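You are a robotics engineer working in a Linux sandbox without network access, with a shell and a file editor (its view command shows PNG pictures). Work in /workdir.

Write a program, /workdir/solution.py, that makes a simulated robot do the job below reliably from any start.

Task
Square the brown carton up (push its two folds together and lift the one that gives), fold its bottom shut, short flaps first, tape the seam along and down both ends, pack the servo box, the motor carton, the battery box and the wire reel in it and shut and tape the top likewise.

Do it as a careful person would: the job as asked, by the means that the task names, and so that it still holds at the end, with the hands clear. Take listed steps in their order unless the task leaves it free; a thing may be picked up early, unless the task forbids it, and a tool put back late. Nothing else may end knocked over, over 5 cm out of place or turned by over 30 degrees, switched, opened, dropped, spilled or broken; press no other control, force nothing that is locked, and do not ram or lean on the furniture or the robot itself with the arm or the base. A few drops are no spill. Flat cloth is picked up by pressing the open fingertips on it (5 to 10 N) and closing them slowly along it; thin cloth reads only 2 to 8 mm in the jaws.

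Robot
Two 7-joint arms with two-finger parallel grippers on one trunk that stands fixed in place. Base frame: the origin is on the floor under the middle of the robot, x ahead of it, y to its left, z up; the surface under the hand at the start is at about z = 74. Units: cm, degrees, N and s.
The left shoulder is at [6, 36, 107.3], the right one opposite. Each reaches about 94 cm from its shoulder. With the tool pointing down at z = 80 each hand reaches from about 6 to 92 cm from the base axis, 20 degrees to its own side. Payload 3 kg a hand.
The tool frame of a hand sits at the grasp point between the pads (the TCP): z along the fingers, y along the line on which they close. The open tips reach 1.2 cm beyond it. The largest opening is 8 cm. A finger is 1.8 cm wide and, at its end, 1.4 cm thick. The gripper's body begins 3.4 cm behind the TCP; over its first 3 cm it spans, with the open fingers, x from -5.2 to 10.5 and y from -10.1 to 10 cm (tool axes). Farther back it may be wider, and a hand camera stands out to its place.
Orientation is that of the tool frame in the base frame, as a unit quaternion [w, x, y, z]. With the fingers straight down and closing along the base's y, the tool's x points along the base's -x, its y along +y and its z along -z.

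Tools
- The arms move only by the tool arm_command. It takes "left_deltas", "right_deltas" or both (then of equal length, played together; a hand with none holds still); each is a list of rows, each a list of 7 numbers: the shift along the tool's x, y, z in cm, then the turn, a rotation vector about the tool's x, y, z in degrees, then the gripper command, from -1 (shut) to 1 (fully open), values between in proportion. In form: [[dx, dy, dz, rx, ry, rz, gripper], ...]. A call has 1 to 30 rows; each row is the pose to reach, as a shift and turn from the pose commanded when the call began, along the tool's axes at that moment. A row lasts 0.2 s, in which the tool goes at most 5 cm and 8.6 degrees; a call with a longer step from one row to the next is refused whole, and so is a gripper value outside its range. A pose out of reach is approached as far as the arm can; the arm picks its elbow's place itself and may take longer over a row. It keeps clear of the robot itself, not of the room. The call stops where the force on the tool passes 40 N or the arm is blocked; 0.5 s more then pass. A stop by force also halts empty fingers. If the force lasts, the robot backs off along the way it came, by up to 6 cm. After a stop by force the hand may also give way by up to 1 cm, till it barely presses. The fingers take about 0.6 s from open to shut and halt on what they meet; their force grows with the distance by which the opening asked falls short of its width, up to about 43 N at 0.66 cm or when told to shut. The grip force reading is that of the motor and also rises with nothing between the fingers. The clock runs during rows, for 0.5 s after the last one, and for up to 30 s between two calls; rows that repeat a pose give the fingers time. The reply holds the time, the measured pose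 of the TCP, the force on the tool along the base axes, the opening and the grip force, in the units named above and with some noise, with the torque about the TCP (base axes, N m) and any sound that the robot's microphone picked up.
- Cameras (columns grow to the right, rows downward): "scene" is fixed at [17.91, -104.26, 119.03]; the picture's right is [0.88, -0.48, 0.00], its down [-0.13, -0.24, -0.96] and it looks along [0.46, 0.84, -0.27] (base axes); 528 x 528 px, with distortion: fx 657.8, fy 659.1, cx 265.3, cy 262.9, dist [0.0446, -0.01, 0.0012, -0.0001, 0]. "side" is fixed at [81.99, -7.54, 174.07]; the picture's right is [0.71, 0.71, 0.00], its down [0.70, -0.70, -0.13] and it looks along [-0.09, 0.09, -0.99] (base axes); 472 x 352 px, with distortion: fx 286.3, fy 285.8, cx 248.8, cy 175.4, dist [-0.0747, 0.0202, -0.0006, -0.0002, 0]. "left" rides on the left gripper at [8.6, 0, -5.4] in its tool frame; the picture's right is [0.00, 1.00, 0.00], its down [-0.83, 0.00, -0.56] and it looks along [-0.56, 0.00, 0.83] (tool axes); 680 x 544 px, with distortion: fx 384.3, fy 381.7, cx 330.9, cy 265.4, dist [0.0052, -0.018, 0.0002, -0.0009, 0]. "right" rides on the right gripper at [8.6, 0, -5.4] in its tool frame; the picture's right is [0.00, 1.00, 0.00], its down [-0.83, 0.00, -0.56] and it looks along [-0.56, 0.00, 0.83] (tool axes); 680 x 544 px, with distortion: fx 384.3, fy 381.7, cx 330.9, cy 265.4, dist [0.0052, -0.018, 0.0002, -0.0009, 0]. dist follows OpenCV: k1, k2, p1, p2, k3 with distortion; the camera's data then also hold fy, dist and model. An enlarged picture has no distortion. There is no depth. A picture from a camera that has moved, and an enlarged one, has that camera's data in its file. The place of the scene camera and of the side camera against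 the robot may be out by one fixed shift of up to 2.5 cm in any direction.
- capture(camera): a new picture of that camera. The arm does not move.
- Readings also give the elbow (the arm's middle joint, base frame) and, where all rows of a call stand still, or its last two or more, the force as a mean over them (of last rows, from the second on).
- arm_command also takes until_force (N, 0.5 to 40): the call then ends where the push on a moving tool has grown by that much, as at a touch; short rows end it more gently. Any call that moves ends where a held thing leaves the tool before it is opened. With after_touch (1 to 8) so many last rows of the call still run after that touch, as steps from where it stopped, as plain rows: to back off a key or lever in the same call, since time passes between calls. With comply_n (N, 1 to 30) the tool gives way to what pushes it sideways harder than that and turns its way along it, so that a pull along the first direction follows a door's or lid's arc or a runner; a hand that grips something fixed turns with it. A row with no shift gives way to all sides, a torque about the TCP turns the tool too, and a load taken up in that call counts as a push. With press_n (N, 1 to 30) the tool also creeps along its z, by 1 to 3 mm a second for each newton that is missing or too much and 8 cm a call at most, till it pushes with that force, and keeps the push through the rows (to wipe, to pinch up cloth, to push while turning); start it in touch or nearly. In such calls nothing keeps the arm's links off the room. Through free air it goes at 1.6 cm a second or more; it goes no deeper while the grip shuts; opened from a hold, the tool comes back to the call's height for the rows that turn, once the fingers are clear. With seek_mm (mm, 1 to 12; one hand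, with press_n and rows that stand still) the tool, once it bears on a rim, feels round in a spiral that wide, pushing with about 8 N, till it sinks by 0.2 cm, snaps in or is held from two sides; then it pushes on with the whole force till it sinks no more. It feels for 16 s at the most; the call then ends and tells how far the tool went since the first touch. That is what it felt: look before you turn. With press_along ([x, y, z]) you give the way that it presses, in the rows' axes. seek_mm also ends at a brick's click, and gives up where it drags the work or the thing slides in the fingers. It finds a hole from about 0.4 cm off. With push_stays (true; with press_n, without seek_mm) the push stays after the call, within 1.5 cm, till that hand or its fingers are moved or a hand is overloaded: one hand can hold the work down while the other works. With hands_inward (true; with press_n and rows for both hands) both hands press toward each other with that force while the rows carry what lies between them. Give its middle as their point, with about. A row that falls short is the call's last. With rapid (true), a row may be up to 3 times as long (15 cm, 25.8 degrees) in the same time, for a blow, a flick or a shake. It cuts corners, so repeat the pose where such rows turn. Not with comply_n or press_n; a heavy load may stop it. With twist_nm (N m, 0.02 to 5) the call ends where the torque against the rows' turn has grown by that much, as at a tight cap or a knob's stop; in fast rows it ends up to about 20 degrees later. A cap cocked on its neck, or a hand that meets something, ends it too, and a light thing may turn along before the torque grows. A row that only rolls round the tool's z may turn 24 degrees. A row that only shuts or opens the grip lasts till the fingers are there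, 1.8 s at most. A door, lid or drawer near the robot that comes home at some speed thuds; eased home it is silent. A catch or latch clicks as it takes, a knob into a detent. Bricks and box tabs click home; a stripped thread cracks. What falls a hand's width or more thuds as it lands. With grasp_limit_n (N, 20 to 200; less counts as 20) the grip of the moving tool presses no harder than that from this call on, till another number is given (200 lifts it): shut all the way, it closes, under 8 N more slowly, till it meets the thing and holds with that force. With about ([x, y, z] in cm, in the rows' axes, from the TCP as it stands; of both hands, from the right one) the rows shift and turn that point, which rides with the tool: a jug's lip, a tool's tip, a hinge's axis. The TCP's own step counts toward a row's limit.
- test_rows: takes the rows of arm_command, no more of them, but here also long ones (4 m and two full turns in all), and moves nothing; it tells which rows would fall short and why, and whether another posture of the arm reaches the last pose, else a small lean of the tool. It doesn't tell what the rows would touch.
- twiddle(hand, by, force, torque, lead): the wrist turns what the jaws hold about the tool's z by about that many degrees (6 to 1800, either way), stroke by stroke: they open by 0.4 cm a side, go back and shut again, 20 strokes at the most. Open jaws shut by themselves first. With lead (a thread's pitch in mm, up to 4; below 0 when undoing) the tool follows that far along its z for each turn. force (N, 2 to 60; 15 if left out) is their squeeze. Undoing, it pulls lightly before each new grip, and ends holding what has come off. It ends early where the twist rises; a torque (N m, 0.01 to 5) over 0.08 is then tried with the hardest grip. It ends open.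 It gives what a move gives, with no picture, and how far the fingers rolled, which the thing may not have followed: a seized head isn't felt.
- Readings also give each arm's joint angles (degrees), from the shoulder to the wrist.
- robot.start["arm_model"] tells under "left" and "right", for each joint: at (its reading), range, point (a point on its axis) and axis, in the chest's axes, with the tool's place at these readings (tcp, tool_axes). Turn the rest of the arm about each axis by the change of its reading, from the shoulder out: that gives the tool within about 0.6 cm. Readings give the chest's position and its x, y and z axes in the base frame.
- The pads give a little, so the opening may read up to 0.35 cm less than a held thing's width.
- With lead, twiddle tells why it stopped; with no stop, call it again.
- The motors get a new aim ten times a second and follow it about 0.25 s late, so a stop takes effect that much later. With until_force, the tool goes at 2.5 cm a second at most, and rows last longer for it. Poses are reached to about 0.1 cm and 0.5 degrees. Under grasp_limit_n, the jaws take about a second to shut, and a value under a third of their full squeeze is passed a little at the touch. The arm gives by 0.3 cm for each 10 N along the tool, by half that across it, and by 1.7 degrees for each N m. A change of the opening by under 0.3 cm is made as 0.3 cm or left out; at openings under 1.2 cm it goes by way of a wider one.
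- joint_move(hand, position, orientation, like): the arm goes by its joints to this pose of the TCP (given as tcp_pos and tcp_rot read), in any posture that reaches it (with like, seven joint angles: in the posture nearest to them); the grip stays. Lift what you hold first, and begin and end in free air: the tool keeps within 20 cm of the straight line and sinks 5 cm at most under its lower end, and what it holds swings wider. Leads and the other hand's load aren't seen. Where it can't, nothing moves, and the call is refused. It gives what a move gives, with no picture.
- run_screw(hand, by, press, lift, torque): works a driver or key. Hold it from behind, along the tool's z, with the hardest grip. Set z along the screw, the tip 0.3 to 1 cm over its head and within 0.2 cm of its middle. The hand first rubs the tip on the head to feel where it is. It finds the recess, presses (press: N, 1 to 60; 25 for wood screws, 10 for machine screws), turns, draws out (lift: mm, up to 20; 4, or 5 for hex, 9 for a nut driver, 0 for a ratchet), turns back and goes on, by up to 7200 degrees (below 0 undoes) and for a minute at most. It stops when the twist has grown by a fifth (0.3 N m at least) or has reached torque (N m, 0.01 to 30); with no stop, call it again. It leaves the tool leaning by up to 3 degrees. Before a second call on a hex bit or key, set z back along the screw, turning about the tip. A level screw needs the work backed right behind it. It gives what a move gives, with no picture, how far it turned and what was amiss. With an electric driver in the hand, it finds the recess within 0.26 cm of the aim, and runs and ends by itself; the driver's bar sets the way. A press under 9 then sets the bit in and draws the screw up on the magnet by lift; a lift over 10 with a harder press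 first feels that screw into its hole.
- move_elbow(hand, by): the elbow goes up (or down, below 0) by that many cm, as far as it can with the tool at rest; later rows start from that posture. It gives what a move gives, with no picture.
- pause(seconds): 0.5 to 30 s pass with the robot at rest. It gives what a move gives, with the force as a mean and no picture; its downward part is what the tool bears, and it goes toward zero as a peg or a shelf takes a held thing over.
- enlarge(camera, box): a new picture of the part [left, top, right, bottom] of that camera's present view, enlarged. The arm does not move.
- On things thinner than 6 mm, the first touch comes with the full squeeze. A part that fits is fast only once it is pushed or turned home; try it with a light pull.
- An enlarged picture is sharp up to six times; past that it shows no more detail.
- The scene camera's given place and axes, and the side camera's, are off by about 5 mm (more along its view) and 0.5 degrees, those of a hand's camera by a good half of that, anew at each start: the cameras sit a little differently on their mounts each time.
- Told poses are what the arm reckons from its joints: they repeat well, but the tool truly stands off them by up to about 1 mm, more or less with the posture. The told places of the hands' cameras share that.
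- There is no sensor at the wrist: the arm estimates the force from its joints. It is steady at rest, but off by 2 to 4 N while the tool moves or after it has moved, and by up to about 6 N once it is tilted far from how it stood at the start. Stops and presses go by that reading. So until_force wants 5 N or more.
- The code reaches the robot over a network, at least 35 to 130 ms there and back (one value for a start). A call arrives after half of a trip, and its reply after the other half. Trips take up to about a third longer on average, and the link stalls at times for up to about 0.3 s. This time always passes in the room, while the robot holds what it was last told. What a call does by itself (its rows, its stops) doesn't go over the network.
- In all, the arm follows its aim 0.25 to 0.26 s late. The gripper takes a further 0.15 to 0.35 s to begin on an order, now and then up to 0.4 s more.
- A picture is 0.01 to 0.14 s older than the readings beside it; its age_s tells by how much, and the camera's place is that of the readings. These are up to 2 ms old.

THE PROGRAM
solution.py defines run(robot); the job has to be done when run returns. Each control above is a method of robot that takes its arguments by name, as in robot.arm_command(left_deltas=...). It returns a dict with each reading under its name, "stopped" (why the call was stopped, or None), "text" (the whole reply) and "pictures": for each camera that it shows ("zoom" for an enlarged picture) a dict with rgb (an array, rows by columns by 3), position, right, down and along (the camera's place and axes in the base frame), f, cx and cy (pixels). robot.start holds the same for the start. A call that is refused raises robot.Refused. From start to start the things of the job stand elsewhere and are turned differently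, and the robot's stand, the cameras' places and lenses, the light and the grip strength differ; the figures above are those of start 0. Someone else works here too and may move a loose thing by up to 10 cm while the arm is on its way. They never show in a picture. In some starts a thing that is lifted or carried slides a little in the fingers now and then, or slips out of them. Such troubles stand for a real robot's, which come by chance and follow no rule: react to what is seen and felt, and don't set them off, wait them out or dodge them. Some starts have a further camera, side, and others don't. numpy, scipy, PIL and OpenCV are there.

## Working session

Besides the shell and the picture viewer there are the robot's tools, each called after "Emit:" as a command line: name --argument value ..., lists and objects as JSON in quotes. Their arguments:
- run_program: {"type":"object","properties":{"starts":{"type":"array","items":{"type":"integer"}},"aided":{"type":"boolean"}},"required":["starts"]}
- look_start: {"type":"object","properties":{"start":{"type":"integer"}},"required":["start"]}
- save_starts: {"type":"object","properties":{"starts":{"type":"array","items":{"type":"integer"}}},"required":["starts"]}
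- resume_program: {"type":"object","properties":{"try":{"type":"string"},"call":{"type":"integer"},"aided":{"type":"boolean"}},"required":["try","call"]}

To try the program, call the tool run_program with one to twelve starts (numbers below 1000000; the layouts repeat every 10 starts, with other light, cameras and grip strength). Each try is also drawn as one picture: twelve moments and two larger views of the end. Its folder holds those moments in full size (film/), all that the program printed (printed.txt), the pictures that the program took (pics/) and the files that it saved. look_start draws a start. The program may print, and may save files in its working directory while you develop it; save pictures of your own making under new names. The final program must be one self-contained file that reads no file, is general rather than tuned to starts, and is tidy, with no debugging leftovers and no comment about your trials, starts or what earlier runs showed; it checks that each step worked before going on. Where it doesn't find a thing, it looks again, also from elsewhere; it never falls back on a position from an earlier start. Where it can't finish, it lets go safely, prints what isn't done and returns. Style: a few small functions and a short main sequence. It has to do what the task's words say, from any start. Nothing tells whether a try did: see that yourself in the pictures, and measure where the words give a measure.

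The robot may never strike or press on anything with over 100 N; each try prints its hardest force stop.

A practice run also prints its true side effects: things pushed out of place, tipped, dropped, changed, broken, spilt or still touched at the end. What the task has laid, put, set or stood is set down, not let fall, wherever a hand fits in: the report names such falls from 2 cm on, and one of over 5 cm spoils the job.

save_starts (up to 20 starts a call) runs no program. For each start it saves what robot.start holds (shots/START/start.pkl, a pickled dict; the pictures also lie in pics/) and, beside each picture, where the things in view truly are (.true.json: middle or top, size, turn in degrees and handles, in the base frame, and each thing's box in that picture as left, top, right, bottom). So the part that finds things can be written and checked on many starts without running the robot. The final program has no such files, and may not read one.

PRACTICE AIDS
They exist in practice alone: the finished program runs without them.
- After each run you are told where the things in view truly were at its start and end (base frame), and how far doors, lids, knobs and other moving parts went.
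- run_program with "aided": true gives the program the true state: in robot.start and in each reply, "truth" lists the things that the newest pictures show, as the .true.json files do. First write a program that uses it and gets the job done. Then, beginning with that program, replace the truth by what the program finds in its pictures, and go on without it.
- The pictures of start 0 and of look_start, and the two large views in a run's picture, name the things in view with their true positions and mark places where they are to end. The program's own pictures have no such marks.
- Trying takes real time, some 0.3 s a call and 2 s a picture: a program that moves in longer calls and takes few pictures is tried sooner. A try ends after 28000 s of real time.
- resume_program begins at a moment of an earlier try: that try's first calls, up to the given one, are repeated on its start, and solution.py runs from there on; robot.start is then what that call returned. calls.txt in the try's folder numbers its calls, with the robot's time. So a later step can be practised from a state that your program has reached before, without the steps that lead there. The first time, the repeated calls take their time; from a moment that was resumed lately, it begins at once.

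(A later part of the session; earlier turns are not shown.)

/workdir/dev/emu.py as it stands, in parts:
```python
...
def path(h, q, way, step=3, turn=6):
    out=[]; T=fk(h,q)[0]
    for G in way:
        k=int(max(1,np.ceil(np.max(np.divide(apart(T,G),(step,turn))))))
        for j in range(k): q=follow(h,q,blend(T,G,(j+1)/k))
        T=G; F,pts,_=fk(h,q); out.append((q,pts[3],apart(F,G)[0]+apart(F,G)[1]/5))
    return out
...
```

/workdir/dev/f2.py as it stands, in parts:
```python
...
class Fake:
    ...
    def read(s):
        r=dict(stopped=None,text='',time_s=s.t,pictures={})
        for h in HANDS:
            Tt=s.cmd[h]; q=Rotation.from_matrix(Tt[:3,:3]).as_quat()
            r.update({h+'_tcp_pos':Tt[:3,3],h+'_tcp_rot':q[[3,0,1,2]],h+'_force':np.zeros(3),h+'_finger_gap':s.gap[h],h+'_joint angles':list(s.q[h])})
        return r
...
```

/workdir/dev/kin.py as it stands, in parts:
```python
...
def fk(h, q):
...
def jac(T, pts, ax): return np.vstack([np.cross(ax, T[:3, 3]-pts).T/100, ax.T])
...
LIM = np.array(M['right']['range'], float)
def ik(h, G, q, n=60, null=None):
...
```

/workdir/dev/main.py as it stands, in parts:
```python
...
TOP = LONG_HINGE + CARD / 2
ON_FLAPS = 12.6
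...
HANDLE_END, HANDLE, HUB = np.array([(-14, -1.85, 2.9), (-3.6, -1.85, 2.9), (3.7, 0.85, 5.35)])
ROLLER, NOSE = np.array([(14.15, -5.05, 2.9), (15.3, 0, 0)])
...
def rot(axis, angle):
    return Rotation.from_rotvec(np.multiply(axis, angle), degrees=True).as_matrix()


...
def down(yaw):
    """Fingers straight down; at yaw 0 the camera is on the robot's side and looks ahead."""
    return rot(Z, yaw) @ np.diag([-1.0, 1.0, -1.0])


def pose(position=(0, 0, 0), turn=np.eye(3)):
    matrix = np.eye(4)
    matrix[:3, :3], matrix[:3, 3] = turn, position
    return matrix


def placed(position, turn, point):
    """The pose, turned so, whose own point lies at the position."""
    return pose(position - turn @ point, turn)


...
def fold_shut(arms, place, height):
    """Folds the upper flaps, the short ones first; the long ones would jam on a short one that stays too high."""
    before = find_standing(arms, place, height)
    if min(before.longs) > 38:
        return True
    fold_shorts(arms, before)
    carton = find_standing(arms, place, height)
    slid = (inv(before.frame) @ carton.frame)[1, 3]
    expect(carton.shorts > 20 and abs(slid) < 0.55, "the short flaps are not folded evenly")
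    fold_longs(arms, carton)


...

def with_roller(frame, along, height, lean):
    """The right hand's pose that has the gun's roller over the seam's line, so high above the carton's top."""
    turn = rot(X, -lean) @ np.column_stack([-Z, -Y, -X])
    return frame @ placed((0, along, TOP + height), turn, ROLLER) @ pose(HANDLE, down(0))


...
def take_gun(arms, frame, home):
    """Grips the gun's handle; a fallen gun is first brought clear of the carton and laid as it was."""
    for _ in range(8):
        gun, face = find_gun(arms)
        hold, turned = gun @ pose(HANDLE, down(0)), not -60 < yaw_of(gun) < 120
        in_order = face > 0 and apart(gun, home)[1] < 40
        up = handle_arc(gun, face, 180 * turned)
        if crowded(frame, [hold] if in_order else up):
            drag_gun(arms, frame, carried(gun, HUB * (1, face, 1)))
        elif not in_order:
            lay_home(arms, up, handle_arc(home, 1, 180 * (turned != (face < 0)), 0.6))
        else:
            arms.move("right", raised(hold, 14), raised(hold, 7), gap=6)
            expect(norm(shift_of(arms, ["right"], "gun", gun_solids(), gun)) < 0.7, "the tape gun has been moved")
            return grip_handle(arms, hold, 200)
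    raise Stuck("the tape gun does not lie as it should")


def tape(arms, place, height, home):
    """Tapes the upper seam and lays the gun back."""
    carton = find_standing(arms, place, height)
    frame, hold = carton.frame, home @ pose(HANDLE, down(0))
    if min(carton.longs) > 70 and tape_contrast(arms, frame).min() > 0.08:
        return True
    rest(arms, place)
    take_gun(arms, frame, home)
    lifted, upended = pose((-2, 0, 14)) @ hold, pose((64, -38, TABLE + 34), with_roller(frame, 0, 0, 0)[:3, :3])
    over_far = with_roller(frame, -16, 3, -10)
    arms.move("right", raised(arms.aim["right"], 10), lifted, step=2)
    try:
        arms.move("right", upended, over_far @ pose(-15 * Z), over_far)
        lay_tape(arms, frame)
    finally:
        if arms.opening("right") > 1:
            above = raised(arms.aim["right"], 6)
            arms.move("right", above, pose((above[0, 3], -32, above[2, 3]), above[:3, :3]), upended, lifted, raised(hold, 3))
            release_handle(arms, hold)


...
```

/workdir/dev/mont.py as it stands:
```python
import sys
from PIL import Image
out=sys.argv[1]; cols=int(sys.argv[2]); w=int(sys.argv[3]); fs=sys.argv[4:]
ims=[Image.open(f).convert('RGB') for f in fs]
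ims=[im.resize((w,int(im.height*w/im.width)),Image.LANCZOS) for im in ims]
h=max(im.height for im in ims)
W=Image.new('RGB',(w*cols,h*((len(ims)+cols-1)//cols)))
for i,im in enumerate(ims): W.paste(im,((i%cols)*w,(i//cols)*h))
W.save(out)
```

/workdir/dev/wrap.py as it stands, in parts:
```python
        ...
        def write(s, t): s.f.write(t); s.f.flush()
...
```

```bash
cd /workdir && grep HELD runs/051_start73/detail.txt; grep -h "HELD red" runs/04[78]_*/detail.txt runs/051_start7[01245]/detail.txt | awk '{print $5,$6,$7,$8,$NF}' | sort | uniq | awk '{printf "%s; ", $0}'; echo; cat dev/f2.py; ls runs/051_start73/film
```

```text
   HELD red tape gun [-3.47  1.71  1.21] yaw 100.0 tilt 108
   HELD red tape gun [-3.39  1.69  1.38] yaw 100.0 tilt 108
   HELD red tape gun [-3.43  1.76  1.32] yaw 101.0 tilt 108
   HELD red tape gun [-3.5   1.65  1.4 ] yaw 101.0 tilt 109
   HELD red tape gun [-3.41  1.74  1.4 ] yaw 102.0 tilt 109
   HELD red tape gun [-3.45  1.69  1.2 ] yaw 104.0 tilt 108
[-3.48 1.78 -0.04] yaw 90; [-3.48 1.78 0.07] yaw 90; [-3.48 1.79 0.13] yaw 90; [-3.49 1.73 0.14] yaw 90; [-3.51 1.71 0.11] yaw 90; [-3.52 1.75 0.05] yaw 90; [-3.54 1.66 0.19] yaw 90; [-3.54 1.7 0.1 ] 90; [-3.54 1.72 0.02] yaw 90; [-3.54 1.74 0.1 ] 90; [-3.57 1.73 0.07] yaw 90; [-3.59 1.72 -0.02] yaw 90; [-3.59 1.74 -0.05] yaw 90; [-3.6 1.7 0.02] yaw 90; [-3.6 1.81 -0.04] yaw 90; [-3.6 1.81 0.16] yaw 90; [-3.61 1.63 -0.04] yaw 90; [-3.61 1.69 -0.07] yaw 90; [-3.61 1.73 0.03] yaw 90; [-3.62 1.7 -0.08] yaw 90; [-3.62 1.8 -0.04] yaw 90; [-3.63 1.59 0.09] yaw 90; [-3.63 1.67 -0.03] yaw 91; [-3.63 1.72 -0.01] yaw 91; [-3.64 1.71 -0.02] yaw 90; [-3.64 1.86 -0.01] yaw 90; [-3.65 1.69 -0.01] yaw 90; [-3.65 1.77 -0.03] yaw 90; [-3.65 1.77 -0.06] yaw 91; [-3.65 1.78 -0.02] yaw 90; [-3.66 1.66 -0.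 ] 90; [-3.66 1.73 0.02] yaw 90; [-3.66 1.76 -0.01] yaw 91; [-3.66 1.8 0.06] yaw 91; [-3.67 1.74 -0.07] yaw 91; [-3.67 1.78 0.01] yaw 90; [-3.68 1.73 0.11] yaw 90; [-3.68 1.74 -0.04] yaw 90; [-3.68 1.75 0.07] yaw 90; [-3.69 1.66 0.04] yaw 90; [-3.69 1.69 0.1 ] 90; [-3.69 1.73 0.02] yaw 90; [-3.69 1.74 0.17] yaw 90; [-3.7 1.54 0.07] yaw 90; [-3.7 1.79 -0.04] yaw 90; [-3.7 1.81 0. ] 90; [-3.71 1.7 0.2 ] 90; [-3.71 1.76 -0.05] yaw 90; [-3.72 1.68 -0.02] yaw 90; [-3.72 1.69 0.03] yaw 90; [-3.73 1.71 0.05] yaw 90; [-3.75 1.79 0.1 ] 91; true [-3.33 1.76 -0.03] 0; true [-3.39 1.72 -0.11] 90; true [-3.4 1.68 -0. 90; true [-3.4 1.72 -0.01] 0; true [-3.42 1.73 0.06] 0; true [-3.42 1.81 -0.03] 0; true [-3.44 1.67 0.05] 90; true [-3.48 1.68 -0. 90; true [-3.59 1.66 0.01] 0; true [-3.6 1.66 0.07] 90; true [-3.64 1.72 -0.04] 90; true [-3.65 1.68 0.03] 0; true [-3.68 1.66 -0.01] 90; true [-3.68 1.69 -0.06] 90; true [-3.69 1.62 0.04] 90; true [-3.69 1.7 -0.03] 0; true [-3.69 1.7 -0.03] 90; true [-3.7 1.7 0.02] 0; true [-3.7 1.75 -0. 90; true [-3.73 1.68 -0.04] 90; true [-3.74 1.7 0.05] 90; true [-3.75 1.73 -0. 0; true [-3.76 1.69 0.03] 90; true [-3.84 1.73 -0.06] 90; true [-3.84 1.74 0.01] 90; true [-3.89 1.72 -0.14] 90; true [-3.89 1.8 0.02] 90; true [-3.92 1.71 0. 0; true [-3.94 1.69 0.04] 90; true [-3.97 1.68 0. 0; true [-3.98 1.73 0.03] 0; true [-3.98 1.74 0.03] 0; true [-3.99 1.65 0.16] 90; true [-3.99 1.72 0.07] 90; true [-3.99 1.77 0.02] 90; true [-4. 1.7 0.02] 0; true [-4. 1.74 -0.04] 0; true [-4.01 1.79 0.07] 90; true [-4.05 1.66 0.07] 90; true [-4.06 1.72 -0.01] 0; true [-4.11 1.81 0.11] 90; 
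"""kinematic dry run of dev/main.py with clearance checks: f2.py LAYOUT [verbose]"""
import sys, json, glob, pickle, inspect
sys.path.insert(0,'/workdir/dev')
import numpy as np, kin
from kin import fk, jac, err, LIM
src=open('/workdir/dev/main.py').read()
for a in sys.argv[3:]:
    o,n=a.split('=>'); assert o in src,o; src=src.replace(o,n)
src=''.join(l for l in src.splitlines(True) if not l.strip().startswith(('print("TOP','print("OFFSET')))
exec(compile(src,'main','exec'))
np.set_printoptions(precision=1,suppress=True,linewidth=200)
S=int(sys.argv[1]); V=int(sys.argv[2]) if len(sys.argv)>2 else 0
GUNS=[(76.7,-40.8,-14),(70.7,-36.1,4),(74.7,-38,7),(73.1,-32,2),(73.5,-27.1,3),(72.1,-34,0),(84.1,-39.3,-17),(71.8,-39.1,0),(77.7,-36.6,-11),(69.1,-43.7,-6)]
T={}
for f in glob.glob(f'/workdir/shots/{S}/pics/*.true.json')+glob.glob(f'/workdir/shots/{S+10}/pics/*.true.json'):
    d=json.load(open(f)); T.update({t['name']:t for t in (d if isinstance(d,list) else d['things'])})
FR={p.name:pose(T[p.name]['centre'],rot(Z,T[p.name]['yaw'])) for p in PARTS}
G=pose((*GUNS[S][:2],76.9),rot(Z,GUNS[S][2]))
tc=np.mean([F[:3,3] for F in FR.values()],0)
TRAY=pose((tc[0],tc[1],74.6),rot(Z,T['wire reel']['yaw']))
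def sbox(F,size):
    I=inv(F)
    def f(P):
        q=np.abs(carried(I,P))-np.array(size)/2; return norm(np.maximum(q,0),axis=1)+np.minimum(q.max(1),0)
    return f
def scyl(F,r,h):
    I=inv(F)
    def f(P):
        p=carried(I,P); q=np.column_stack([norm(p[:,:2],axis=1)-r,np.abs(p[:,2])-h/2]); return norm(np.maximum(q,0),axis=1)+np.minimum(q.max(1),0)
    return f
OBS={'table':sbox(pose((85,0,72.5)),(68,150,3)),'wall':lambda P:(50 if S in (6,9) else 55)-P[:,1],'tray':sbox(TRAY,(20,24,1.2)),
     'handle':sbox(G@pose((-8.8,-1.85,0)),(13,2.1,3.1)),'roll':scyl(G@pose((3.7,.85,.25)),5.35,5.3),
     'board':sbox(pose((99,-10,86),rot(Y,27)),(.5,50,27)),**{p.name:sbox(FR[p.name],p.size) for p in PARTS}}
def grid(x,y,z,n=(3,3,3)): return np.array([(a,b,c) for a in np.linspace(*x,n[0]) for b in np.linspace(*y,n[1]) for c in np.linspace(*z,n[2])])
BODY=np.vstack([grid((-2,2),(-10.1,10.1),(-3.6,-3.6),(2,11,1)),grid((-2.6,2.6),(-10.1,10.1),(-10,-10),(2,11,1)),grid((-5.2,-2.9),(-3,3),(-8.3,-4.7),(2,3,2)),grid((7.5,11),(-1.4,1.4),(-8.5,-5),(2,2,2))])
def cloud(h,q,gap):
    Tt,pts,ax=fk(h,q)
    fing=np.vstack([grid((-.9,.9),(s*gap/2,s*(gap/2+1.6)),(-1,1.1),(2,2,2)) for s in (1,-1)])
    P=[carried(Tt,BODY),carried(Tt,[(0,0,z) for z in np.linspace(-14,-26,5)]),np.linspace(pts[3],pts[5],8),np.linspace(pts[5],pts[6],3)]
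    R=np.concatenate([np.zeros(len(P[0])),np.full(5,4.6),np.full(8,6.),np.full(3,5.5)])
    return np.vstack(P),R,carried(Tt,fing),pts
def follow_ik(h,q,Gl):
    q=np.array(q,float)
    for i in range(30):
        Tt,pts,ax=fk(h,q); J=jac(Tt,pts,ax); e=err(Tt,Gl)
        if np.abs(e).max()<2e-4 and i: break
        e=e*min(1,.05/max(np.abs(e).max(),1e-9))
        q=np.clip(q+np.degrees(J.T@np.linalg.solve(J@J.T+1e-4*np.eye(6),e)),LIM[:,0],LIM[:,1])
    return q
def where():
    f=[x for x in inspect.stack() if x.filename=='main' and x.function not in ('call','play','follow','both','move','grip','<genexpr>','settle','run_gun','tuck')][0]
    return f'{f.function}:{f.lineno}'
class Fake:
    class Refused(Exception): pass
    def __init__(s):
        s.start=pickle.load(open(f'/workdir/shots/{S}/start.pkl','rb'))
        s.q={h:np.array(s.start[h+'_joint angles'],float) for h in HANDS}; s.gap={h:8. for h in HANDS}; s.t=0
        s.cmd={h:fk(h,s.q[h])[0] for h in HANDS}; s.start=s.read()
    def read(s):
        r=dict(stopped=None,text='',time_s=s.t,pictures={})
        for h in HANDS:
            Tt=s.cmd[h]; q=Rotation.from_matrix(Tt[:3,:3]).as_quat()
            r.update({h+'_tcp_pos':Tt[:3,3],h+'_tcp_rot':q[[3,0,1,2]],h+'_force':np.zeros(3),h+'_finger_gap':s.gap[h],h+'_joint angles':list(s.q[h])})
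        return r
    def arm_command(s,**kw):
        hs=[h for h in HANDS if h+'_deltas' in kw]; base=dict(s.cmd); bad={}
        def flag(k,v,lim,info=''):
            if v<lim and v<bad.get(k,(99,))[0]: bad[k]=(round(float(v),1),info)
        w=where()
        for i in range(len(kw[hs[0]+'_deltas'])):
            for h in hs:
                r=kw[h+'_deltas'][i]; s.cmd[h]=base[h]@pose(r[:3],rot(r[3:6],1)); s.q[h]=follow_ik(h,s.q[h],s.cmd[h]); s.gap[h]=(r[6]+1)*4
            C={h:cloud(h,s.q[h],s.gap[h]) for h in HANDS}
            for h in hs:
                P,R,F,pts=C[h]; d=apart(fk(h,s.q[h])[0],s.cmd[h])
                flag(h[0]+' ELBOW',-pts[3][1],-38); flag(h[0]+' LIMIT',kin.margin(s.q[h]),4,s.q[h].round()); flag(h[0]+' MISS',-(d[0]+d[1]/5),-.3); flag(h[0]+' J6',s.q[h][5],8)
                for n,f in OBS.items():
                    flag(f'{h[0]} {n}',(f(P)-R).min(),1.2 if n not in('wall','board') else 3,int(np.argmin(f(P)-R)))
                    if n!='table' and not w.startswith(('tape','pack','take','pick','put')): flag(f'{h[0]} finger {n}',f(F).min(),1)
            a,b=C['left'],C['right']
            flag('arms',(norm(a[0][:,None]-b[0][None],axis=2)-a[1][:,None]-b[1][None]).min(),3)
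        if bad or V>1: print('   ',w,*[f'{k} {v[0]} {v[1]};' for k,v in bad.items()],*([f'{h[0]}{s.cmd[h][:3,3]} q{s.q[h].round()}' for h in hs] if V else []))
        s.t+=.2*(i+1)+.5
        return s.read()
    def joint_move(s,hand,position,orientation,like=None):
        Gl=pose(position,Rotation.from_quat(np.array(orientation)[[1,2,3,0]]).as_matrix())
        q0=s.q[hand]; s.q[hand],e,_=kin.ik(hand,Gl,like,200); s.cmd[hand]=Gl; s.t+=2
        if V>1 or e>.3: print('    settle',hand,q0.round(),s.q[hand].round(),round(e,1))
        return s.read()
    def pause(s,seconds): s.t+=seconds; return s.read()
t=T['brown carton']; FLAT=pose((*t['centre'][:2],74),rot(Z,t['yaw']+90))@pose(-7.5*Y)
ly=[0]
def find_lying(arms,place):
    rest(arms,place); ly[0]+=1
    return Carton(FLAT if ly[0]==1 else pose(place-3*X),2 if ly[0]<4 else 88,0,0,[])
STATE={'shorts':0,'longs':0}
class FV:
    def blob(s,*a): return [0]*1000 if STATE.get('in') else []
def find_standing(arms,place,height):
    rest(arms,place); return Carton(pose(place+height*Z,rot(Z,WORK_YAW)),90,STATE['shorts'],[STATE['longs']]*2,[FV()])
def find_thing(arms,hand,name,colour,solids,spots,distance):
    F=(G if hand=='right' else FR[name]).copy(); F[2,3]=74; way=next(iter(solids))
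    if hand=='right' and FALLEN: F,way=FALLEN.pop(0)
    arms.move(hand,viewpoint(hand,np.array([*spots[0],76.5]),45,17),gap=8); arms.move(hand,viewpoint(hand,F[:3,3]+2.5*Z,distance,17)); return F,way
FALLEN=[]
def shift_of(arms,hands,colour,*a):
    if where().startswith('take_part'): [OBS.pop(p.name,0) for p in PARTS if p.colour==colour]
    return np.zeros(2)
def creep(arms,frame,start,towards):
    p=start+np.multiply(towards,1.8 if towards[0] else .9); arms.move('right',with_roller(frame,*p)); return p
def expect(a,b): pass
def tape_contrast(arms,frame): arms.both([frame @ pose((0, 16 * side, TOP + 13), down(-90 * side)) for side in SIDES], gap=8); return np.zeros(1)
arms=Arms(Fake()); place,gun=survey(arms); print('LAYOUT',S,'place',place)
import os
if os.environ.get('FALL'):
    del OBS['handle'],OBS['roll']
    fr=pose(place+TOP*Z,rot(Z,WORK_YAW))
    for x,y in ((70,-36),(80,-30),(62,-45)):
      for yaw in range(-180,180,45):
        for face in (1,-1):
            print('FALL',x,y,yaw,face); rest(arms,place); FALLEN[:]=[(pose((x,y,74),rot(Z,yaw)),face)]
            take_gun(arms,fr,gun)
    sys.exit()
for step,args,state in [(bring,(),{}),(bring,(),{}),(square_up,(),{}),(stand_up,(),{}),(fold_shut,(ON_FLAPS,),{}),(tape,(ON_FLAPS,gun),{}),(turn_over,(),{}),(spread_longs,(),{}),(spread_shorts,(),{}),
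    *[(pack,(p,),{}) for p in PARTS],(fold_shut,(TOP,),{'longs':-70,'shorts':-28}),(tape,(TOP,gun),{})]:
    STATE.update(state); step(arms,place,*args)
print('time',round(arms.robot.t))
00_0s.png
01_31s.png
02_61s.png
03_117s.png
04_149s.png
05_220s.png
06_291s.png
07_384s.png
08_414s.png
09_484s.png
10_550s.png
11_621s.png
```

```bash
cd /workdir && cp dev/main.py dev/main051.py && python3 - <<'E'
s=open('dev/main.py').read()
def rep(a,b,n=1):
    global s
    assert s.count(a)==n,(a,s.count(a)); s=s.replace(a,b)
rep('''def with_roller(frame, along, height, lean):''','''def on_handle(gun):
    """The right hand's grip; the handle's end lies against the camera's housing, so the gun's nose cannot sag."""
    return gun @ pose(HANDLE, down(0) @ rot(Y, -17))


def with_roller(frame, along, height, lean):''')
rep('return frame @ placed((0, along, TOP + height), turn, ROLLER) @ pose(HANDLE, down(0))','return on_handle(frame @ placed((0, along, TOP + height), turn, ROLLER))')
rep('hold, turned = gun @ pose(HANDLE, down(0)), not','hold, turned = on_handle(gun), not')
rep('frame, hold = carton.frame, home @ pose(HANDLE, down(0))','frame, hold = carton.frame, on_handle(home)')
rep('if min(carton.longs) > 70 and','if np.mean(carton.longs) > 56 and')
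rep('if min(before.longs) > 38:','if np.mean(before.longs) > 32:')
open('dev/main.py','w').write(s)
E
for l in 0 3 4 6 9; do python3 dev/f2.py $l 2>&1 | grep -E "LAYOUT|tape|take_gun|handle|creep|Error" | cut -c1-200 | sort | uniq; done
```

```text
    grip_handle:762 r finger roll 0.8 ; r handle 0.4 63;
    grip_handle:763 r handle 0.4 61; r finger handle -0.9 ; r finger roll 0.9 ;
    lay_tape:740 r LIMIT 2.1 [ 18.  -5.  21. 167. 162.  65. -56.];
    lay_tape:740 r LIMIT 3.4 [ 14. -23.  29. 167. 161.  52. -42.];
    square_up:513 r handle 0.5 5;
    square_up:514 r handle 0.5 5;
LAYOUT 0 place [ 64.5 -14.8  74. ]
    grip_handle:762 r finger roll 0.8 ; r J6 6.2 ; r handle 0.4 63;
    grip_handle:763 r J6 6.2 ; r handle 0.4 61; r finger handle -0.9 ; r finger roll 0.9 ;
    lay_tape:740 r LIMIT 0.0 [ 19. -10.  30. 146. 164.  38. -38.]; r MISS -4.8 ;
    lay_tape:740 r LIMIT 0.0 [ 26.   1.  22. 146. 164.  47. -42.]; r MISS -5.7 ;
    lay_tape:741 r LIMIT 0.0 [  9.  -5.  41. 149. 164.  47. -56.]; r MISS -3.3 ;
    lay_tape:741 r LIMIT 0.0 [ 23.   8.  26. 149. 164.  59. -64.]; r MISS -4.0 ;
    lay_tape:742 r LIMIT 0.0 [  7.   1.  40. 148. 164.  51. -59.]; r MISS -2.5 ;
    lay_tape:742 r LIMIT 0.0 [ 19.  14.  26. 147. 164.  61. -66.]; r MISS -2.6 ;
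    lay_tape:743 r LIMIT 0.0 [  7.   0.  40. 147. 164.  50. -56.]; r MISS -2.1 ;
    lay_tape:743 r LIMIT 0.0 [ 17.  14.  29. 147. 164.  60. -64.]; r MISS -2.2 ;
    lay_tape:744 r LIMIT 0.0 [  8.   4.  39. 146. 164.  47. -36.]; r MISS -0.4 ;
    lay_tape:744 r LIMIT 2.5 [  9.  -9.  40. 145. 162.  38. -23.];
    tape:833 r J6 7.7 ;
LAYOUT 3 place [64.5 -2.5 74. ]
    grip_handle:762 r finger roll 0.8 ; r J6 7.0 ; r handle 0.4 63;
    grip_handle:763 r J6 7.0 ; r handle 0.4 61; r finger handle -0.9 ; r finger roll 0.9 ;
    lay_tape:740 r LIMIT 0.0 [ 21.  -8.  28. 143. 164.  36. -35.]; r MISS -5.2 ;
    lay_tape:740 r LIMIT 0.0 [ 26.   3.  21. 144. 164.  45. -38.]; r MISS -6.1 ;
    lay_tape:741 r LIMIT 0.0 [ 10.  -4.  41. 147. 164.  47. -57.]; r MISS -3.7 ;
    lay_tape:741 r LIMIT 0.0 [ 24.   9.  26. 148. 164.  58. -65.]; r MISS -4.4 ;
    lay_tape:742 r LIMIT 0.0 [  9.   2.  40. 146. 164.  50. -60.]; r MISS -3.0 ;
    lay_tape:742 r LIMIT 0.0 [ 20.  15.  27. 146. 164.  61. -67.]; r MISS -3.1 ;
    lay_tape:743 r LIMIT 0.0 [  9.   2.  39. 146. 164.  49. -57.]; r MISS -2.5 ;
    lay_tape:743 r LIMIT 0.0 [ 17.  15.  29. 146. 164.  59. -65.]; r MISS -2.7 ;
    lay_tape:744 r LIMIT 0.0 [  6.   7.  41. 144. 164.  46. -37.]; r MISS -0.9 ;
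    lay_tape:744 r LIMIT 0.9 [ 10.  -7.  40. 143. 163.  37. -25.];
    lay_tape:746 r LIMIT 3.7 [  5.   4.  41. 143. 160.  42. -26.];
    square_up:513 r roll 0.4 10; r handle 1.0 49;
    square_up:514 r handle 1.1 49; r roll 0.5 10;
LAYOUT 4 place [64.5 -1.4 74. ]
    grip_handle:762 r finger roll 0.8 ; r handle 0.4 63;
    grip_handle:763 r handle 0.4 63; r finger handle -0.9 ; r finger roll 0.9 ;
    lay_tape:740 r LIMIT 0.0 [ 16. -15.  33. 152. 164.  41. -37.]; r MISS -3.4 ;
    lay_tape:740 r LIMIT 0.0 [ 21.  -2.  24. 152. 164.  50. -43.]; r MISS -4.3 ;
    lay_tape:741 r LIMIT 0.0 [  6. -11.  41. 154. 164.  49. -50.]; r MISS -1.8 ;
    lay_tape:741 r LIMIT 0.0 [ 20.   5.  26. 154. 164.  60. -61.]; r MISS -2.4 ;
    lay_tape:742 r LIMIT 0.0 [  4.  -4.  40. 153. 164.  53. -54.]; r MISS -1.0 ;
    lay_tape:742 r LIMIT 0.0 [ 17.  11.  25. 152. 164.  63. -63.]; r MISS -0.9 ;
    lay_tape:743 r LIMIT 0.0 [  4.  -5.  40. 152. 164.  52. -51.]; r MISS -0.5 ;
    lay_tape:743 r LIMIT 0.0 [ 16.  10.  26. 152. 164.  62. -61.]; r MISS -0.6 ;
    lay_tape:744 r LIMIT 3.1 [ 15.  -0.  29. 151. 161.  49. -32.];
LAYOUT 6 place [64.5 -6.  74. ]
    grip_handle:762 r J6 2.5 ; r finger roll 0.8 ; r handle 0.4 63;
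    grip_handle:763 r J6 2.5 ; r handle 0.4 61; r finger handle -0.9 ; r finger roll 0.9 ;
    lay_tape:740 r LIMIT 0.0 [ 19. -15.  29. 152. 164.  41. -38.]; r MISS -3.4 ;
    lay_tape:740 r LIMIT 0.0 [ 25.  -2.  21. 152. 164.  50. -44.]; r MISS -4.3 ;
    lay_tape:741 r LIMIT 0.0 [ 11. -10.  37. 154. 164.  49. -51.]; r MISS -1.8 ;
    lay_tape:741 r LIMIT 0.0 [ 24.   5.  22. 154. 164.  60. -61.]; r MISS -2.4 ;
    lay_tape:742 r LIMIT 0.0 [  8.  -4.  36. 153. 164.  53. -54.]; r MISS -1.0 ;
    lay_tape:742 r LIMIT 0.0 [ 21.  11.  22. 152. 164.  64. -63.]; r MISS -1.0 ;
    lay_tape:743 r LIMIT 0.0 [  8.  -4.  36. 152. 164.  52. -51.]; r MISS -0.5 ;
    lay_tape:743 r LIMIT 0.0 [ 19.  10.  23. 152. 164.  62. -60.]; r MISS -0.6 ;
    lay_tape:744 r LIMIT 3.1 [ 18.  -0.  26. 151. 161.  49. -32.];
    tape:833 r J6 4.1 ;
LAYOUT 9 place [64.5 -6.  74. ]
```

```bash
cd /workdir && cat dev/kin.py | head -80; cat tmp/elb.py | head -30; grep -n "lay_tape:73[4-9]" runs/051_start74/detail.txt | head -12 | cut -c1-150
```

```text
import numpy as np, pickle
from scipy.spatial.transform import Rotation as Rot
M = pickle.load(open('/workdir/shots/0/start.pkl', 'rb'))['arm_model']
CH = np.array([0, 0, 107.3])
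def fk(h, q):
    m = M[h]; R = np.eye(3); p = np.zeros(3); pts = []; ax = []
    for a, c, d in zip(np.array(m['axis']), np.array(m['point']), np.radians(np.array(q)-m['at'])):
        a = a/np.linalg.norm(a); pts.append(R@c+p+CH); ax.append(R@a)
        K = np.array([[0, -a[2], a[1]], [a[2], 0, -a[0]], [-a[1], a[0], 0]])
        r = np.eye(3)+np.sin(d)*K+(1-np.cos(d))*K@K
        p = R@(c-r@c)+p; R = R@r
    T = np.eye(4); T[:3, :3] = R@Rot.from_matrix(np.array(m['tool_axes']).T).as_matrix(); T[:3, 3] = R@m['tcp']+p+CH
    return T, np.array(pts), np.array(ax)
def jac(T, pts, ax): return np.vstack([np.cross(ax, T[:3, 3]-pts).T/100, ax.T])
def err(T, G): return np.r_[(G[:3, 3]-T[:3, 3])/100, Rot.from_matrix(G[:3, :3]@T[:3, :3].T).as_rotvec()]
LIM = np.array(M['right']['range'], float)
def ik(h, G, q, n=60, null=None):
    q = np.array(q, float)
    for i in range(n):
        T, pts, ax = fk(h, q); J = jac(T, pts, ax); e = err(T, G)
        if np.abs(e).max() < 1e-4 and (null is None or i > n-10): break
        s = np.abs(e).max(); e = e*min(1, .08/max(s, 1e-9))
        dq = J.T@np.linalg.solve(J@J.T+1e-4*np.eye(6), e)
        if null is not None and i < n-10:
            N = np.linalg.svd(J)[2][-1]; dq = dq+N*np.clip(N@np.radians(null(q)), -.05, .05)
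        q = np.clip(q+np.degrees(dq), LIM[:, 0], LIM[:, 1])
    T, pts, ax = fk(h, q); e = err(T, G)
    return q, np.linalg.norm(e[:3])*100+np.degrees(np.linalg.norm(e[3:]))/5, pts
def family(h, G, tries=60, seed=0):
    rs = np.random.RandomState(seed); out = []
    for _ in range(tries):
        q0 = np.array([0, 30, 0, 90, 0, 70, -45])+rs.randn(7)*[40, 25, 50, 20, 60, 30, 90]
        q, e, pts = ik(h, G, np.clip(q0, LIM[:, 0], LIM[:, 1]), 120)
        if e < .2: out.append((q, pts))
    return out
def margin(q): return min((q-LIM[:, 0]).min(), (LIM[:, 1]-q).min())
import sys,pickle,re,numpy as np
sys.path.insert(0,'/workdir/dev')
import kin
np.set_printoptions(precision=0,suppress=True,linewidth=200)
d=sys.argv[1]
log=pickle.load(open(f'runs/{d}/log.pkl','rb'))
names=[l.split()[2] for l in open(f'runs/{d}/detail.txt') if l.startswith('  #')]
i=0
for n,k,r in log[1:]:
    if n in('capture','enlarge') or isinstance(r,tuple): continue
    nm=names[i] if i<len(names) else '?'; i+=1
    e=np.array(r['left_elbow'])
    if e[1]>float(sys.argv[2]): print(i,nm,n,'elbow',e,'tcp',np.array(r['left_tcp_pos']),'q',np.array(r['left_joint angles']), r['stopped'] or '')
174:  #152 t255 lay_tape:734  r[ 53.7   2.2 110.2] F[ 1 -3 -2] g2.18 G30 heard=rip, rip, rip, rip
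175:  #153 t260 lay_tape:735  r[ 37.1   7.7 101.5] F[ 1 -1  1] g2.18 G29
176:  #154 t261 lay_tape:736  r[ 37.8   7.5 101.4] F[ 1 -2 -1] g2.18 G30
177:  #155 t262 lay_tape:736  r[ 38.1   7.4 101.4] F[ 1 -2 -2] g2.18 G30
178:  #156 t262 lay_tape:736  r[ 38.3   7.3 101.5] F[ 0  0 -1] g2.18 G30
179:  #157 t263 lay_tape:736  r[ 38.5   7.2 101.5] F[ 2 -2 -2] g2.18 G29
180:  #158 t264 lay_tape:736  r[ 38.8   7.2 101.4] F[-2 -1 -2] g2.18 G31
181:  #159 t265 lay_tape:736  r[ 38.9   7.1 101.5] F[-4  0  0] g2.18 G30 heard=rip
183:  #160 t267 lay_tape:737  r[39.   7.1 99. ] F[-4  1  4] g2.18 G30 heard=rip
185:  #161 t270 lay_tape:738  r[ 44.4   5.3 103.8] F[-1  0  0] g2.22 G30 heard=snap
186:  #162 t272 lay_tape:739  r[ 40.4   6.6 103.5] F[ 3 -1 -3] g2.22 G30
454:  #419 t697 lay_tape:734  r[ 54.3   1.9 102.9] F[ 2 -2 -4] g2.18 G30 heard=rip, rip, rip, rip
```

```bash
cd /workdir && cat > tmp/fam.py <<'E'
import sys; sys.path.insert(0,'dev')
import kin, numpy as np
exec(open('dev/main.py').read())
np.set_printoptions(precision=0,suppress=True,linewidth=200)
def grip(t):
    global on_handle
    on_handle=lambda gun: gun@pose(HANDLE,down(0)@rot(Y,-t))
def sweep(G,q):
    out=[]
    for sg in (1,-1):
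        qq=np.array(q,float); Np=None
        for i in range(40):
            qq,e,pts=kin.ik('right',G,qq,40)
            if e<.2: out.append((pts[3][2],qq.copy(),pts[3]))
            T,p,ax=kin.fk('right',qq); N=np.linalg.svd(kin.jac(T,p,ax))[2][-1]
            N=N*(np.sign(N@Np) if Np is not None else sg); Np=N
            qq=qq+8*N
    return sorted(out,key=lambda o:o[2][1])
L=kin.LIM.copy(); print(L.T); kin.LIM[4]=(-200,200)
for y in (-1.4,):
  for H in (ON_FLAPS,TOP):
    fr=pose((64.5,y,74+H),rot(Z,70))
    for t in (0,17):
        grip(t); G=with_roller(fr,14.2,-1.6,62); print('y',y,'H',H,'tilt',t,G[:3,3])
        o=sweep(G,[19,-10,30,146,160,38,-38])
        for z,q,e in o[::max(1,len(o)//10)]: print('   ',q,'elbow',e)
E
python3 tmp/fam.py; python3 - <<'E'
import pickle,numpy as np
log=pickle.load(open('/workdir/runs/051_start74/log.pkl','rb'))
for n,k,r in log[1:]:
    if n=='arm_command' and not isinstance(r,tuple) and r['right_tcp_pos'][0]<39 and r['right_tcp_pos'][0]>0: print(np.round(r['right_tcp_pos']),np.round(r['right_joint angles']),np.round(r['right_elbow']))
E
```

```text
[[-164.  -99. -164.    6. -164.  -33. -209.]
 [ 164.   99.  164.  174.  164.  179.  119.]]
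y -1.4 H 12.6 tilt 0 [ 38.   8. 101.]
    [ 134.  -94.  -97.  140.  169.   24. -149.] elbow [ 34. -53. 104.]
    [ 136.  -63.  -94.  144.  154.   34. -107.] elbow [ 32. -50. 121.]
    [136. -19. -90. 149. 152.  54. -65.] elbow [ 19. -37. 137.]
    [103.  -1. -55. 150. 155.  62. -50.] elbow [ 12. -31. 139.]
    [ 58.  -1. -10. 150. 155.  62. -50.] elbow [ 11. -30. 139.]
    [ 18.  -1.  30. 150. 155.  62. -49.] elbow [ 11. -30. 139.]
    [-27.  -3.  75. 151. 156.  63. -47.] elbow [ 10. -29. 139.]
    [-37. -43.  92. 153. 169.  75. -15.] elbow [ -6. -16. 130.]
    [-31. -99. 101. 153. 193.  74.  31.] elbow [-16. -13. 101.]
    [-31. -99. 101. 153. 193.  74.  31.] elbow [-16. -13. 101.]
y -1.4 H 12.6 tilt 17 [ 38.   8. 101.]
    [ 134.  -99.  -97.  149.  183.   49. -165.] elbow [ 33. -53. 101.]
    [ 136.  -73.  -93.  148.  183.   48. -138.] elbow [ 33. -51. 116.]
    [135. -29. -85. 148. 181.  46. -92.] elbow [ 22. -41. 135.]
    [103.  -6. -50. 148. 179.  46. -67.] elbow [ 12. -32. 139.]
    [ 58.  -4.  -4. 148. 179.  46. -63.] elbow [ 10. -31. 139.]
    [ 19.  -5.  35. 148. 179.  46. -60.] elbow [  8. -30. 139.]
    [-22. -17.  78. 148. 178.  47. -45.] elbow [  2. -26. 138.]
    [-28. -59.  91. 149. 177.  49.  -1.] elbow [-14. -16. 123.]
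    [-25. -99.  97. 149. 177.  51.  39.] elbow [-19. -15. 101.]
    [-25. -99.  97. 149. 177.  51.  39.] elbow [-19. -15. 101.]
y -1.4 H 5.2749999999999995 tilt 0 [38.  8. 94.]
    [ -46.   99.   75.  137.  155.   23. -143.] elbow [ 33. -53. 100.]
    [ -46.   99.   75.  137.  155.   23. -143.] elbow [ 33. -53. 100.]
    [ -46.   99.   75.  137.  155.   23. -143.] elbow [ 33. -53. 100.]
    [ -39.   69.   75.  142.  145.   38. -108.] elbow [ 35. -49. 116.]
    [-20.  28.  62. 147. 148.  61. -74.] elbow [ 26. -35. 133.]
    [ 17.  14.  29. 149. 153.  70. -60.] elbow [ 19. -28. 136.]
    [ 62.  12. -15. 150. 157.  74. -52.] elbow [ 15. -24. 137.]
    [107.  22. -56. 151. 163.  79. -40.] elbow [  8. -19. 135.]
    [145.  91. -70. 150. 200.  77.  19.] elbow [-16. -12. 104.]
    [145.  91. -70. 150. 200.  77.  19.] elbow [-16. -12. 104.]
y -1.4 H 5.2749999999999995 tilt 17 [38.  8. 94.]
    [ -46.   99.   73.  146.  170.   47. -158.] elbow [ 33. -53. 100.]
    [ -46.   99.   73.  146.  170.   47. -158.] elbow [ 33. -53. 100.]
    [ -46.   99.   73.  146.  170.   47. -158.] elbow [ 33. -53. 100.]
    [ -37.   66.   76.  147.  171.   52. -124.] elbow [ 34. -48. 118.]
    [-19.  23.  69. 149. 176.  57. -83.] elbow [ 23. -34. 135.]
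    [ 18.   9.  35. 149. 178.  58. -68.] elbow [ 16. -28. 137.]
    [ 64.   8.  -9. 149. 179.  59. -61.] elbow [ 13. -26. 138.]
    [109.  13. -53. 149. 181.  59. -53.] elbow [  8. -23. 137.]
    [154.  99. -73. 146. 190.  49.  32.] elbow [-18. -16. 100.]
    [152.  90. -74. 147. 190.  50.  23.] elbow [-18. -14. 105.]
[ 37.   8. 101.] [  5.  -3.  43. 152. 152.  64. -47.] [ 10. -30. 139.]
[ 38.   7. 101.] [  4.  -2.  42. 152. 151.  64. -47.] [ 11. -30. 139.]
[ 38.   7. 101.] [  4.  -2.  42. 151. 151.  64. -47.] [ 11. -30. 139.]
[ 38.   7. 101.] [  4.  -2.  42. 151. 151.  64. -46.] [ 11. -30. 139.]
[ 38.   7. 101.] [  4.  -2.  42. 151. 150.  64. -46.] [ 11. -30. 139.]
[ 39.   7. 101.] [  4.  -1.  41. 151. 150.  64. -46.] [ 11. -30. 139.]
[ 39.   7. 101.] [  4.  -1.  41. 151. 150.  64. -46.] [ 11. -30. 139.]
[38.  7. 94.] [ 28.  12.  16. 150. 151.  72. -56.] [ 17. -27. 137.]
[38.  7. 94.] [ 28.  12.  16. 150. 150.  72. -56.] [ 18. -27. 137.]
[39.  7. 94.] [ 28.  12.  16. 150. 150.  72. -56.] [ 18. -27. 136.]
[39.  7. 94.] [ 28.  12.  15. 149. 150.  72. -55.] [ 18. -27. 137.]
```

```bash
cd /workdir && cp dev/main051.py /tmp/m51.py; grep -E "HELD red|tape:" runs/045_start34/detail.txt | head -5; python3 - <<'E'
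import pickle,numpy as np,re
np.set_printoptions(precision=2,suppress=True,linewidth=200)
for d in ('051_start70','051_start71','051_start72','051_start73','051_start74','051_start75'):
    log=pickle.load(open(f'/workdir/runs/{d}/log.pkl','rb'))
    for i,(n,k,r) in enumerate(log):
        if n=='arm_command' and k.get('grasp_limit_n')==200 and r['right_finger_gap']>2:
            a,b=log[i-2][2],log[i+1][2]
            a=log[i-1][2]
            print(d,'G',r['right_gripper_force'],'F',np.array(b['right_force'])-a['right_force'],'M',np.array(b['right_moment']),np.array(a['right_moment']))
E
grep -o -E "G(19|2[0-3])$" -c runs/04*/detail.txt | grep -v ":0"
```

```text
   HELD red tape gun true [-3.62  1.73  0.01] seen [-5.    1.85 -0.26] guess [-3.6   1.85 -0.  ] tilt 0
  #137 t257 tape:719  r[ 68.  -29.   90.9] F[-1  1 -3] g2.2 G22
  #138 t264 tape:721  r[ 84.6  -8.  111.8] F[ 2  3 -3] g2.2 G22
   HELD red tape gun true [-3.65  1.75  0.03] seen [-6.3   1.85  0.07] guess [-3.6   1.85 -0.  ] tilt 91
  #141 t267 lay_tape:668  l[59.2  0.5 99.3] F[-1  0  0] g7.98
051_start70 G 26.1 F [ 1.4 -1.1 -5.3] M [-0.13  0.32  0.02] [-0.21 -0.08  0.06]
051_start70 G 25.9 F [ 0.8 -0.3 -4.8] M [-0.08  0.15  0.06] [ 0.04 -0.07  0.05]
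051_start70 G 26.5 F [ 0.  -1.  -4.2] M [-0.02  0.31 -0.04] [ 0.11  0.05 -0.11]
051_start70 G 26.1 F [-1.1  1.  -3.7] M [-0.11  0.24  0.09] [-0.13  0.18  0.13]
051_start70 G 26.2 F [-0.2  1.5 -4.9] M [-0.21  0.35 -0.11] [-0.04 -0.08  0.04]
051_start70 G 26.3 F [-0.1 -0.6 -4.6] M [-0.1   0.32  0.  ] [-0.08  0.2   0.12]
051_start71 G 44.1 F [ 1.1  0.3 -5.2] M [-0.38  0.17 -0.04] [-0.09 -0.19  0.08]
051_start71 G 43.8 F [ 0.2  0.7 -7.2] M [-0.21  0.11  0.07] [-0.2  -0.29  0.07]
051_start72 G 25.3 F [-0.2  0.2 -5.4] M [ 0.02  0.27 -0.05] [ 0.15  0.22 -0.04]
051_start72 G 25.0 F [-0.3  0.  -5.1] M [ 0.05  0.49 -0.09] [0.2  0.2  0.03]
051_start73 G 20.2 F [-0.1 -1.5 -4.8] M [-0.01  0.25 -0.08] [-0.08  0.    0.07]
051_start73 G 20.5 F [ 0.4 -0.3 -4.7] M [-0.07  0.16  0.11] [ 0.17 -0.02  0.19]
051_start73 G 20.1 F [ 1.4 -1.6 -5.3] M [-0.06  0.38 -0.07] [-0.25  0.16  0.21]
051_start73 G 20.1 F [ 1.3 -0.7 -3.5] M [0.13 0.4  0.02] [-0.06  0.16  0.04]
051_start73 G 20.0 F [ 1.2  0.5 -5.1] M [ 0.02  0.24 -0.18] [ 0.13 -0.04  0.06]
051_start73 G 20.1 F [-0.3  1.  -4.8] M [-0.09  0.34 -0.15] [ 0.08 -0.03  0.15]
051_start74 G 30.1 F [ 0.   1.4 -5.5] M [-0.28  0.4  -0.12] [-0.04  0.1   0.05]
051_start74 G 30.4 F [-0.8  0.4 -2.1] M [-0.06  0.18 -0.07] [-0.17  0.21  0.  ]
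051_start74 G 30.0 F [-0.2 -2.2 -5.5] M [-0.2   0.15 -0.04] [-0.34 -0.05 -0.02]
051_start75 G 24.9 F [ 0.4  0.5 -6.6] M [-0.17  0.16 -0.19] [-0.02 -0.07  0.08]
051_start75 G 25.0 F [ 0.1  0.8 -6.4] M [-0.07  0.32 -0.07] [ 0.11  0.03 -0.05]
runs/045_start33/detail.txt:12
runs/045_start34/detail.txt:37
runs/047_start40/detail.txt:3
runs/047_start42/detail.txt:10
runs/047_start46/detail.txt:13
runs/047_start48/detail.txt:7
runs/047_start49/detail.txt:3
runs/048_start49/detail.txt:2
runs/048_start51/detail.txt:11
runs/048_start54/detail.txt:6
runs/048_start55/detail.txt:11
runs/048_start57/detail.txt:10
```

```bash
cd /workdir && grep -H -B2 "held thing left" runs/04[2-8]_*/detail.txt runs/051*/detail.txt | grep -E "#" | cut -c1-230; grep -H "MOVED red" runs/051_start74/detail.txt | head -4
```

```text
runs/042_start32/detail.txt-  #310 t543 withdraw:765  r[ 29.2  -5.8 105.4] F[ 0  1 -2] g4.25
runs/042_start32/detail.txt-  #311 t544 withdraw:766  r[ 29.2  -5.8 105.4] F[ 0  1 -2] g4.25 TEXT: ["right hand out of reach, approached as far as the arm can: row 1 (row 1: the arm would meet the robot's body; short by 2.0 cm and
runs/042_start32/detail.txt:  #312 t547 withdraw:768 joint_move r[ 42.9  -9.6 117.9] F[1 3 0] g4.15 stopped=stopped (right hand): the held thing left the tool; the commanded pose is now the measured one TEXT: ['stopped (right hand
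runs/047_start46/detail.txt:  #121 t200 tape:721  r[ 79.1 -40.1  85.5] F[0 0 0] g0.0 G19 stopped=stopped in row 5 (right hand): the held thing left the tool; the commanded pose is now the measured one TEXT: ['stopped in row 5 (rig
runs/047_start46/detail.txt:  #510 t810 tape:729  r[ 69.6 -39.4 100. ] F[-3  2 -4] g0.0 G18 stopped=stopped in row 24 (right hand): the held thing left the tool; the commanded pose is now the measured one heard=thud TEXT: ['stoppe
runs/048_start49/detail.txt-  #376 t612 take_gun:726  r[ 64.8 -44.5  76.9] F[-2  1  3] g2.19 G45
runs/048_start49/detail.txt-  #377 t615 tape:741  r[ 62.7 -44.4  90.9] F[ 1 -1 -6] g2.19 G44
runs/048_start49/detail.txt:  #378 t619 tape:743  r[ 64. -38. 108.] F[0 4 1] g0.0 G31 stopped=stopped in row 18 (right hand): the held thing left the tool; the commanded pose is now the measured one TEXT: ['stopped in row 18 (righ
runs/048_start49/detail.txt-  #381 t628 tape:749  r[ 64.8 -44.5  76.7] F[0 0 0] g5.92
runs/048_start49/detail.txt-  #382 t629 tape:750  r[ 64.7 -44.5  91.9] F[0 0 0] g5.92
runs/048_start51/detail.txt-  #267 t425 take_part:772  l[76.  25.3 77.1] F[ 2  0 -2] g6.17
runs/048_start51/detail.txt-  #268 t427 take_part:773  l[76.  25.3 77.1] F[ 1 -1 -1] g3.91 G18
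runs/048_start51/detail.txt:  #269 t429 pack:799  l[70.6 23.7 91.3] F[ 2  0 -1] g2.23 stopped=stopped in row 6 (left hand): the held thing left the tool; the commanded pose is now the measured one TEXT: ['stopped in row 6 (left ha
runs/048_start51/detail.txt-  #416 t676 take_gun:725  r[ 67.1 -38.   76.9] F[0 0 1] g6.0
runs/048_start51/detail.txt-  #417 t677 take_gun:726  r[ 67.1 -38.   76.9] F[-1  0  4] g2.18 G39
runs/048_start51/detail.txt:  #418 t679 tape:741  r[ 65.3 -38.   89.5] F[1 1 0] g0.0 G27 stopped=stopped in row 8 (right hand): the held thing left the tool; the commanded pose is now the measured one TEXT: ['stopped in row 8 (rig
runs/051_start74/detail.txt-  #184 t305 take_gun:814  r[ 69.8 -29.3  76.9] F[2 1 3] g5.99
runs/051_start74/detail.txt-  #185 t306 take_gun:814  r[ 69.8 -29.3  76.9] F[2 1 4] g2.18 G30
runs/051_start74/detail.txt:  #186 t308 tape:828  r[ 68.6 -29.3  89.4] F[1 1 1] g0.0 G21 stopped=stopped in row 9 (right hand): the held thing left the tool; the commanded pose is now the measured one TEXT: ['stopped in row 9 (rig
runs/051_start74/detail.txt:   MOVED red tape gun [ 73.5 -27.1  76.9] -> [ 86.4  -8.6 107.9] 158.0 91
runs/051_start74/detail.txt:   MOVED red tape gun [ 86.4  -8.6 107.9] -> [ 50.    3.4 106.9] -20.0 90
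runs/051_start74/detail.txt:   MOVED red tape gun [ 50.    3.4 106.9] -> [ 73.4 -27.4  76.9] 3.0 0
runs/051_start74/detail.txt:   MOVED red tape gun [ 73.4 -27.4  76.9] -> [ 70.1 -31.3  76.9] 13.0 0
```

```bash
cd /workdir && python3 dev/mont.py tmp/m.jpg 2 680 runs/050_start69/fit083.jpg runs/050_start69/fit085.jpg runs/050_start69/film/11_*.png runs/050_start60/film/11_*.png; grep -n -E "drop|MOVED|take " runs/050_start6[0369]/detail.txt | cut -c1-170
```

```text
runs/050_start60/detail.txt:145:take 0 ok after 0 retries, t=209
runs/050_start60/detail.txt:149:drop 0 at 0.47
runs/050_start60/detail.txt:167:   MOVED red tape gun [ 76.7 -40.8  76.9] -> [ 73.6 -21.7  76.7] 20.0 176
runs/050_start60/detail.txt:180:   MOVED red tape gun [ 73.6 -21.7  76.7] -> [ 73.3 -29.   76.7] 19.0 176
runs/050_start60/detail.txt:198:   MOVED red tape gun [ 73.3 -29.   76.7] -> [ 77.5 -41.1  76.9] -13.0 0
runs/050_start60/detail.txt:205:take 1 ok after 0 retries, t=303
runs/050_start60/detail.txt:209:drop 1 at 1.15
runs/050_start60/detail.txt:258:take 2: a pose is out of reach
runs/050_start60/detail.txt:269:   MOVED red tape gun [ 77.5 -41.1  76.9] -> [ 78.7 -33.2  78.9] -172.0 90
runs/050_start60/detail.txt:308:take 2: a pose is out of reach
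runs/050_start60/detail.txt:357:take 2: a pose is out of reach
runs/050_start63/detail.txt:145:take 0 ok after 0 retries, t=204
runs/050_start63/detail.txt:149:drop 0 at 0.85
runs/050_start63/detail.txt:167:   MOVED red tape gun [ 73.1 -32.   76.9] -> [ 80.2 -17.3  76.9] -146.0 0
runs/050_start63/detail.txt:180:   MOVED red tape gun [ 80.2 -17.3  76.9] -> [ 79.9 -24.5  76.9] -145.0 0
runs/050_start63/detail.txt:185:take 1: the way to the gun's handle is blocked
runs/050_start63/detail.txt:207:take 1: the way to the gun's handle is blocked
runs/050_start63/detail.txt:229:take 1: the way to the gun's handle is blocked
runs/050_start66/detail.txt:143:take 0 ok after 0 retries, t=212
runs/050_start66/detail.txt:147:drop 0 at 0.43
runs/050_start66/detail.txt:165:   MOVED red tape gun [ 84.1 -39.3  76.9] -> [ 70.7 -36.3  76.9] -44.0 0
runs/050_start66/detail.txt:172:take 1 ok after 0 retries, t=246
runs/050_start66/detail.txt:176:drop 1 at 0.65
runs/050_start66/detail.txt:194:   MOVED red tape gun [ 70.7 -36.3  76.9] -> [ 92.4 -31.2  76.7] -138.0 176
runs/050_start66/detail.txt:198:take 2: a pose is out of reach
runs/050_start66/detail.txt:219:take 2: a pose is out of reach
runs/050_start66/detail.txt:240:take 2: a pose is out of reach
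runs/050_start69/detail.txt:146:take 0 ok after 0 retries, t=206
runs/050_start69/detail.txt:150:drop 0 at 1.72
runs/050_start69/detail.txt:188:take 1: the tape gun is not found
runs/050_start69/detail.txt:226:take 1: the tape gun is not found
runs/050_start69/detail.txt:264:take 1: the tape gun is not found
```

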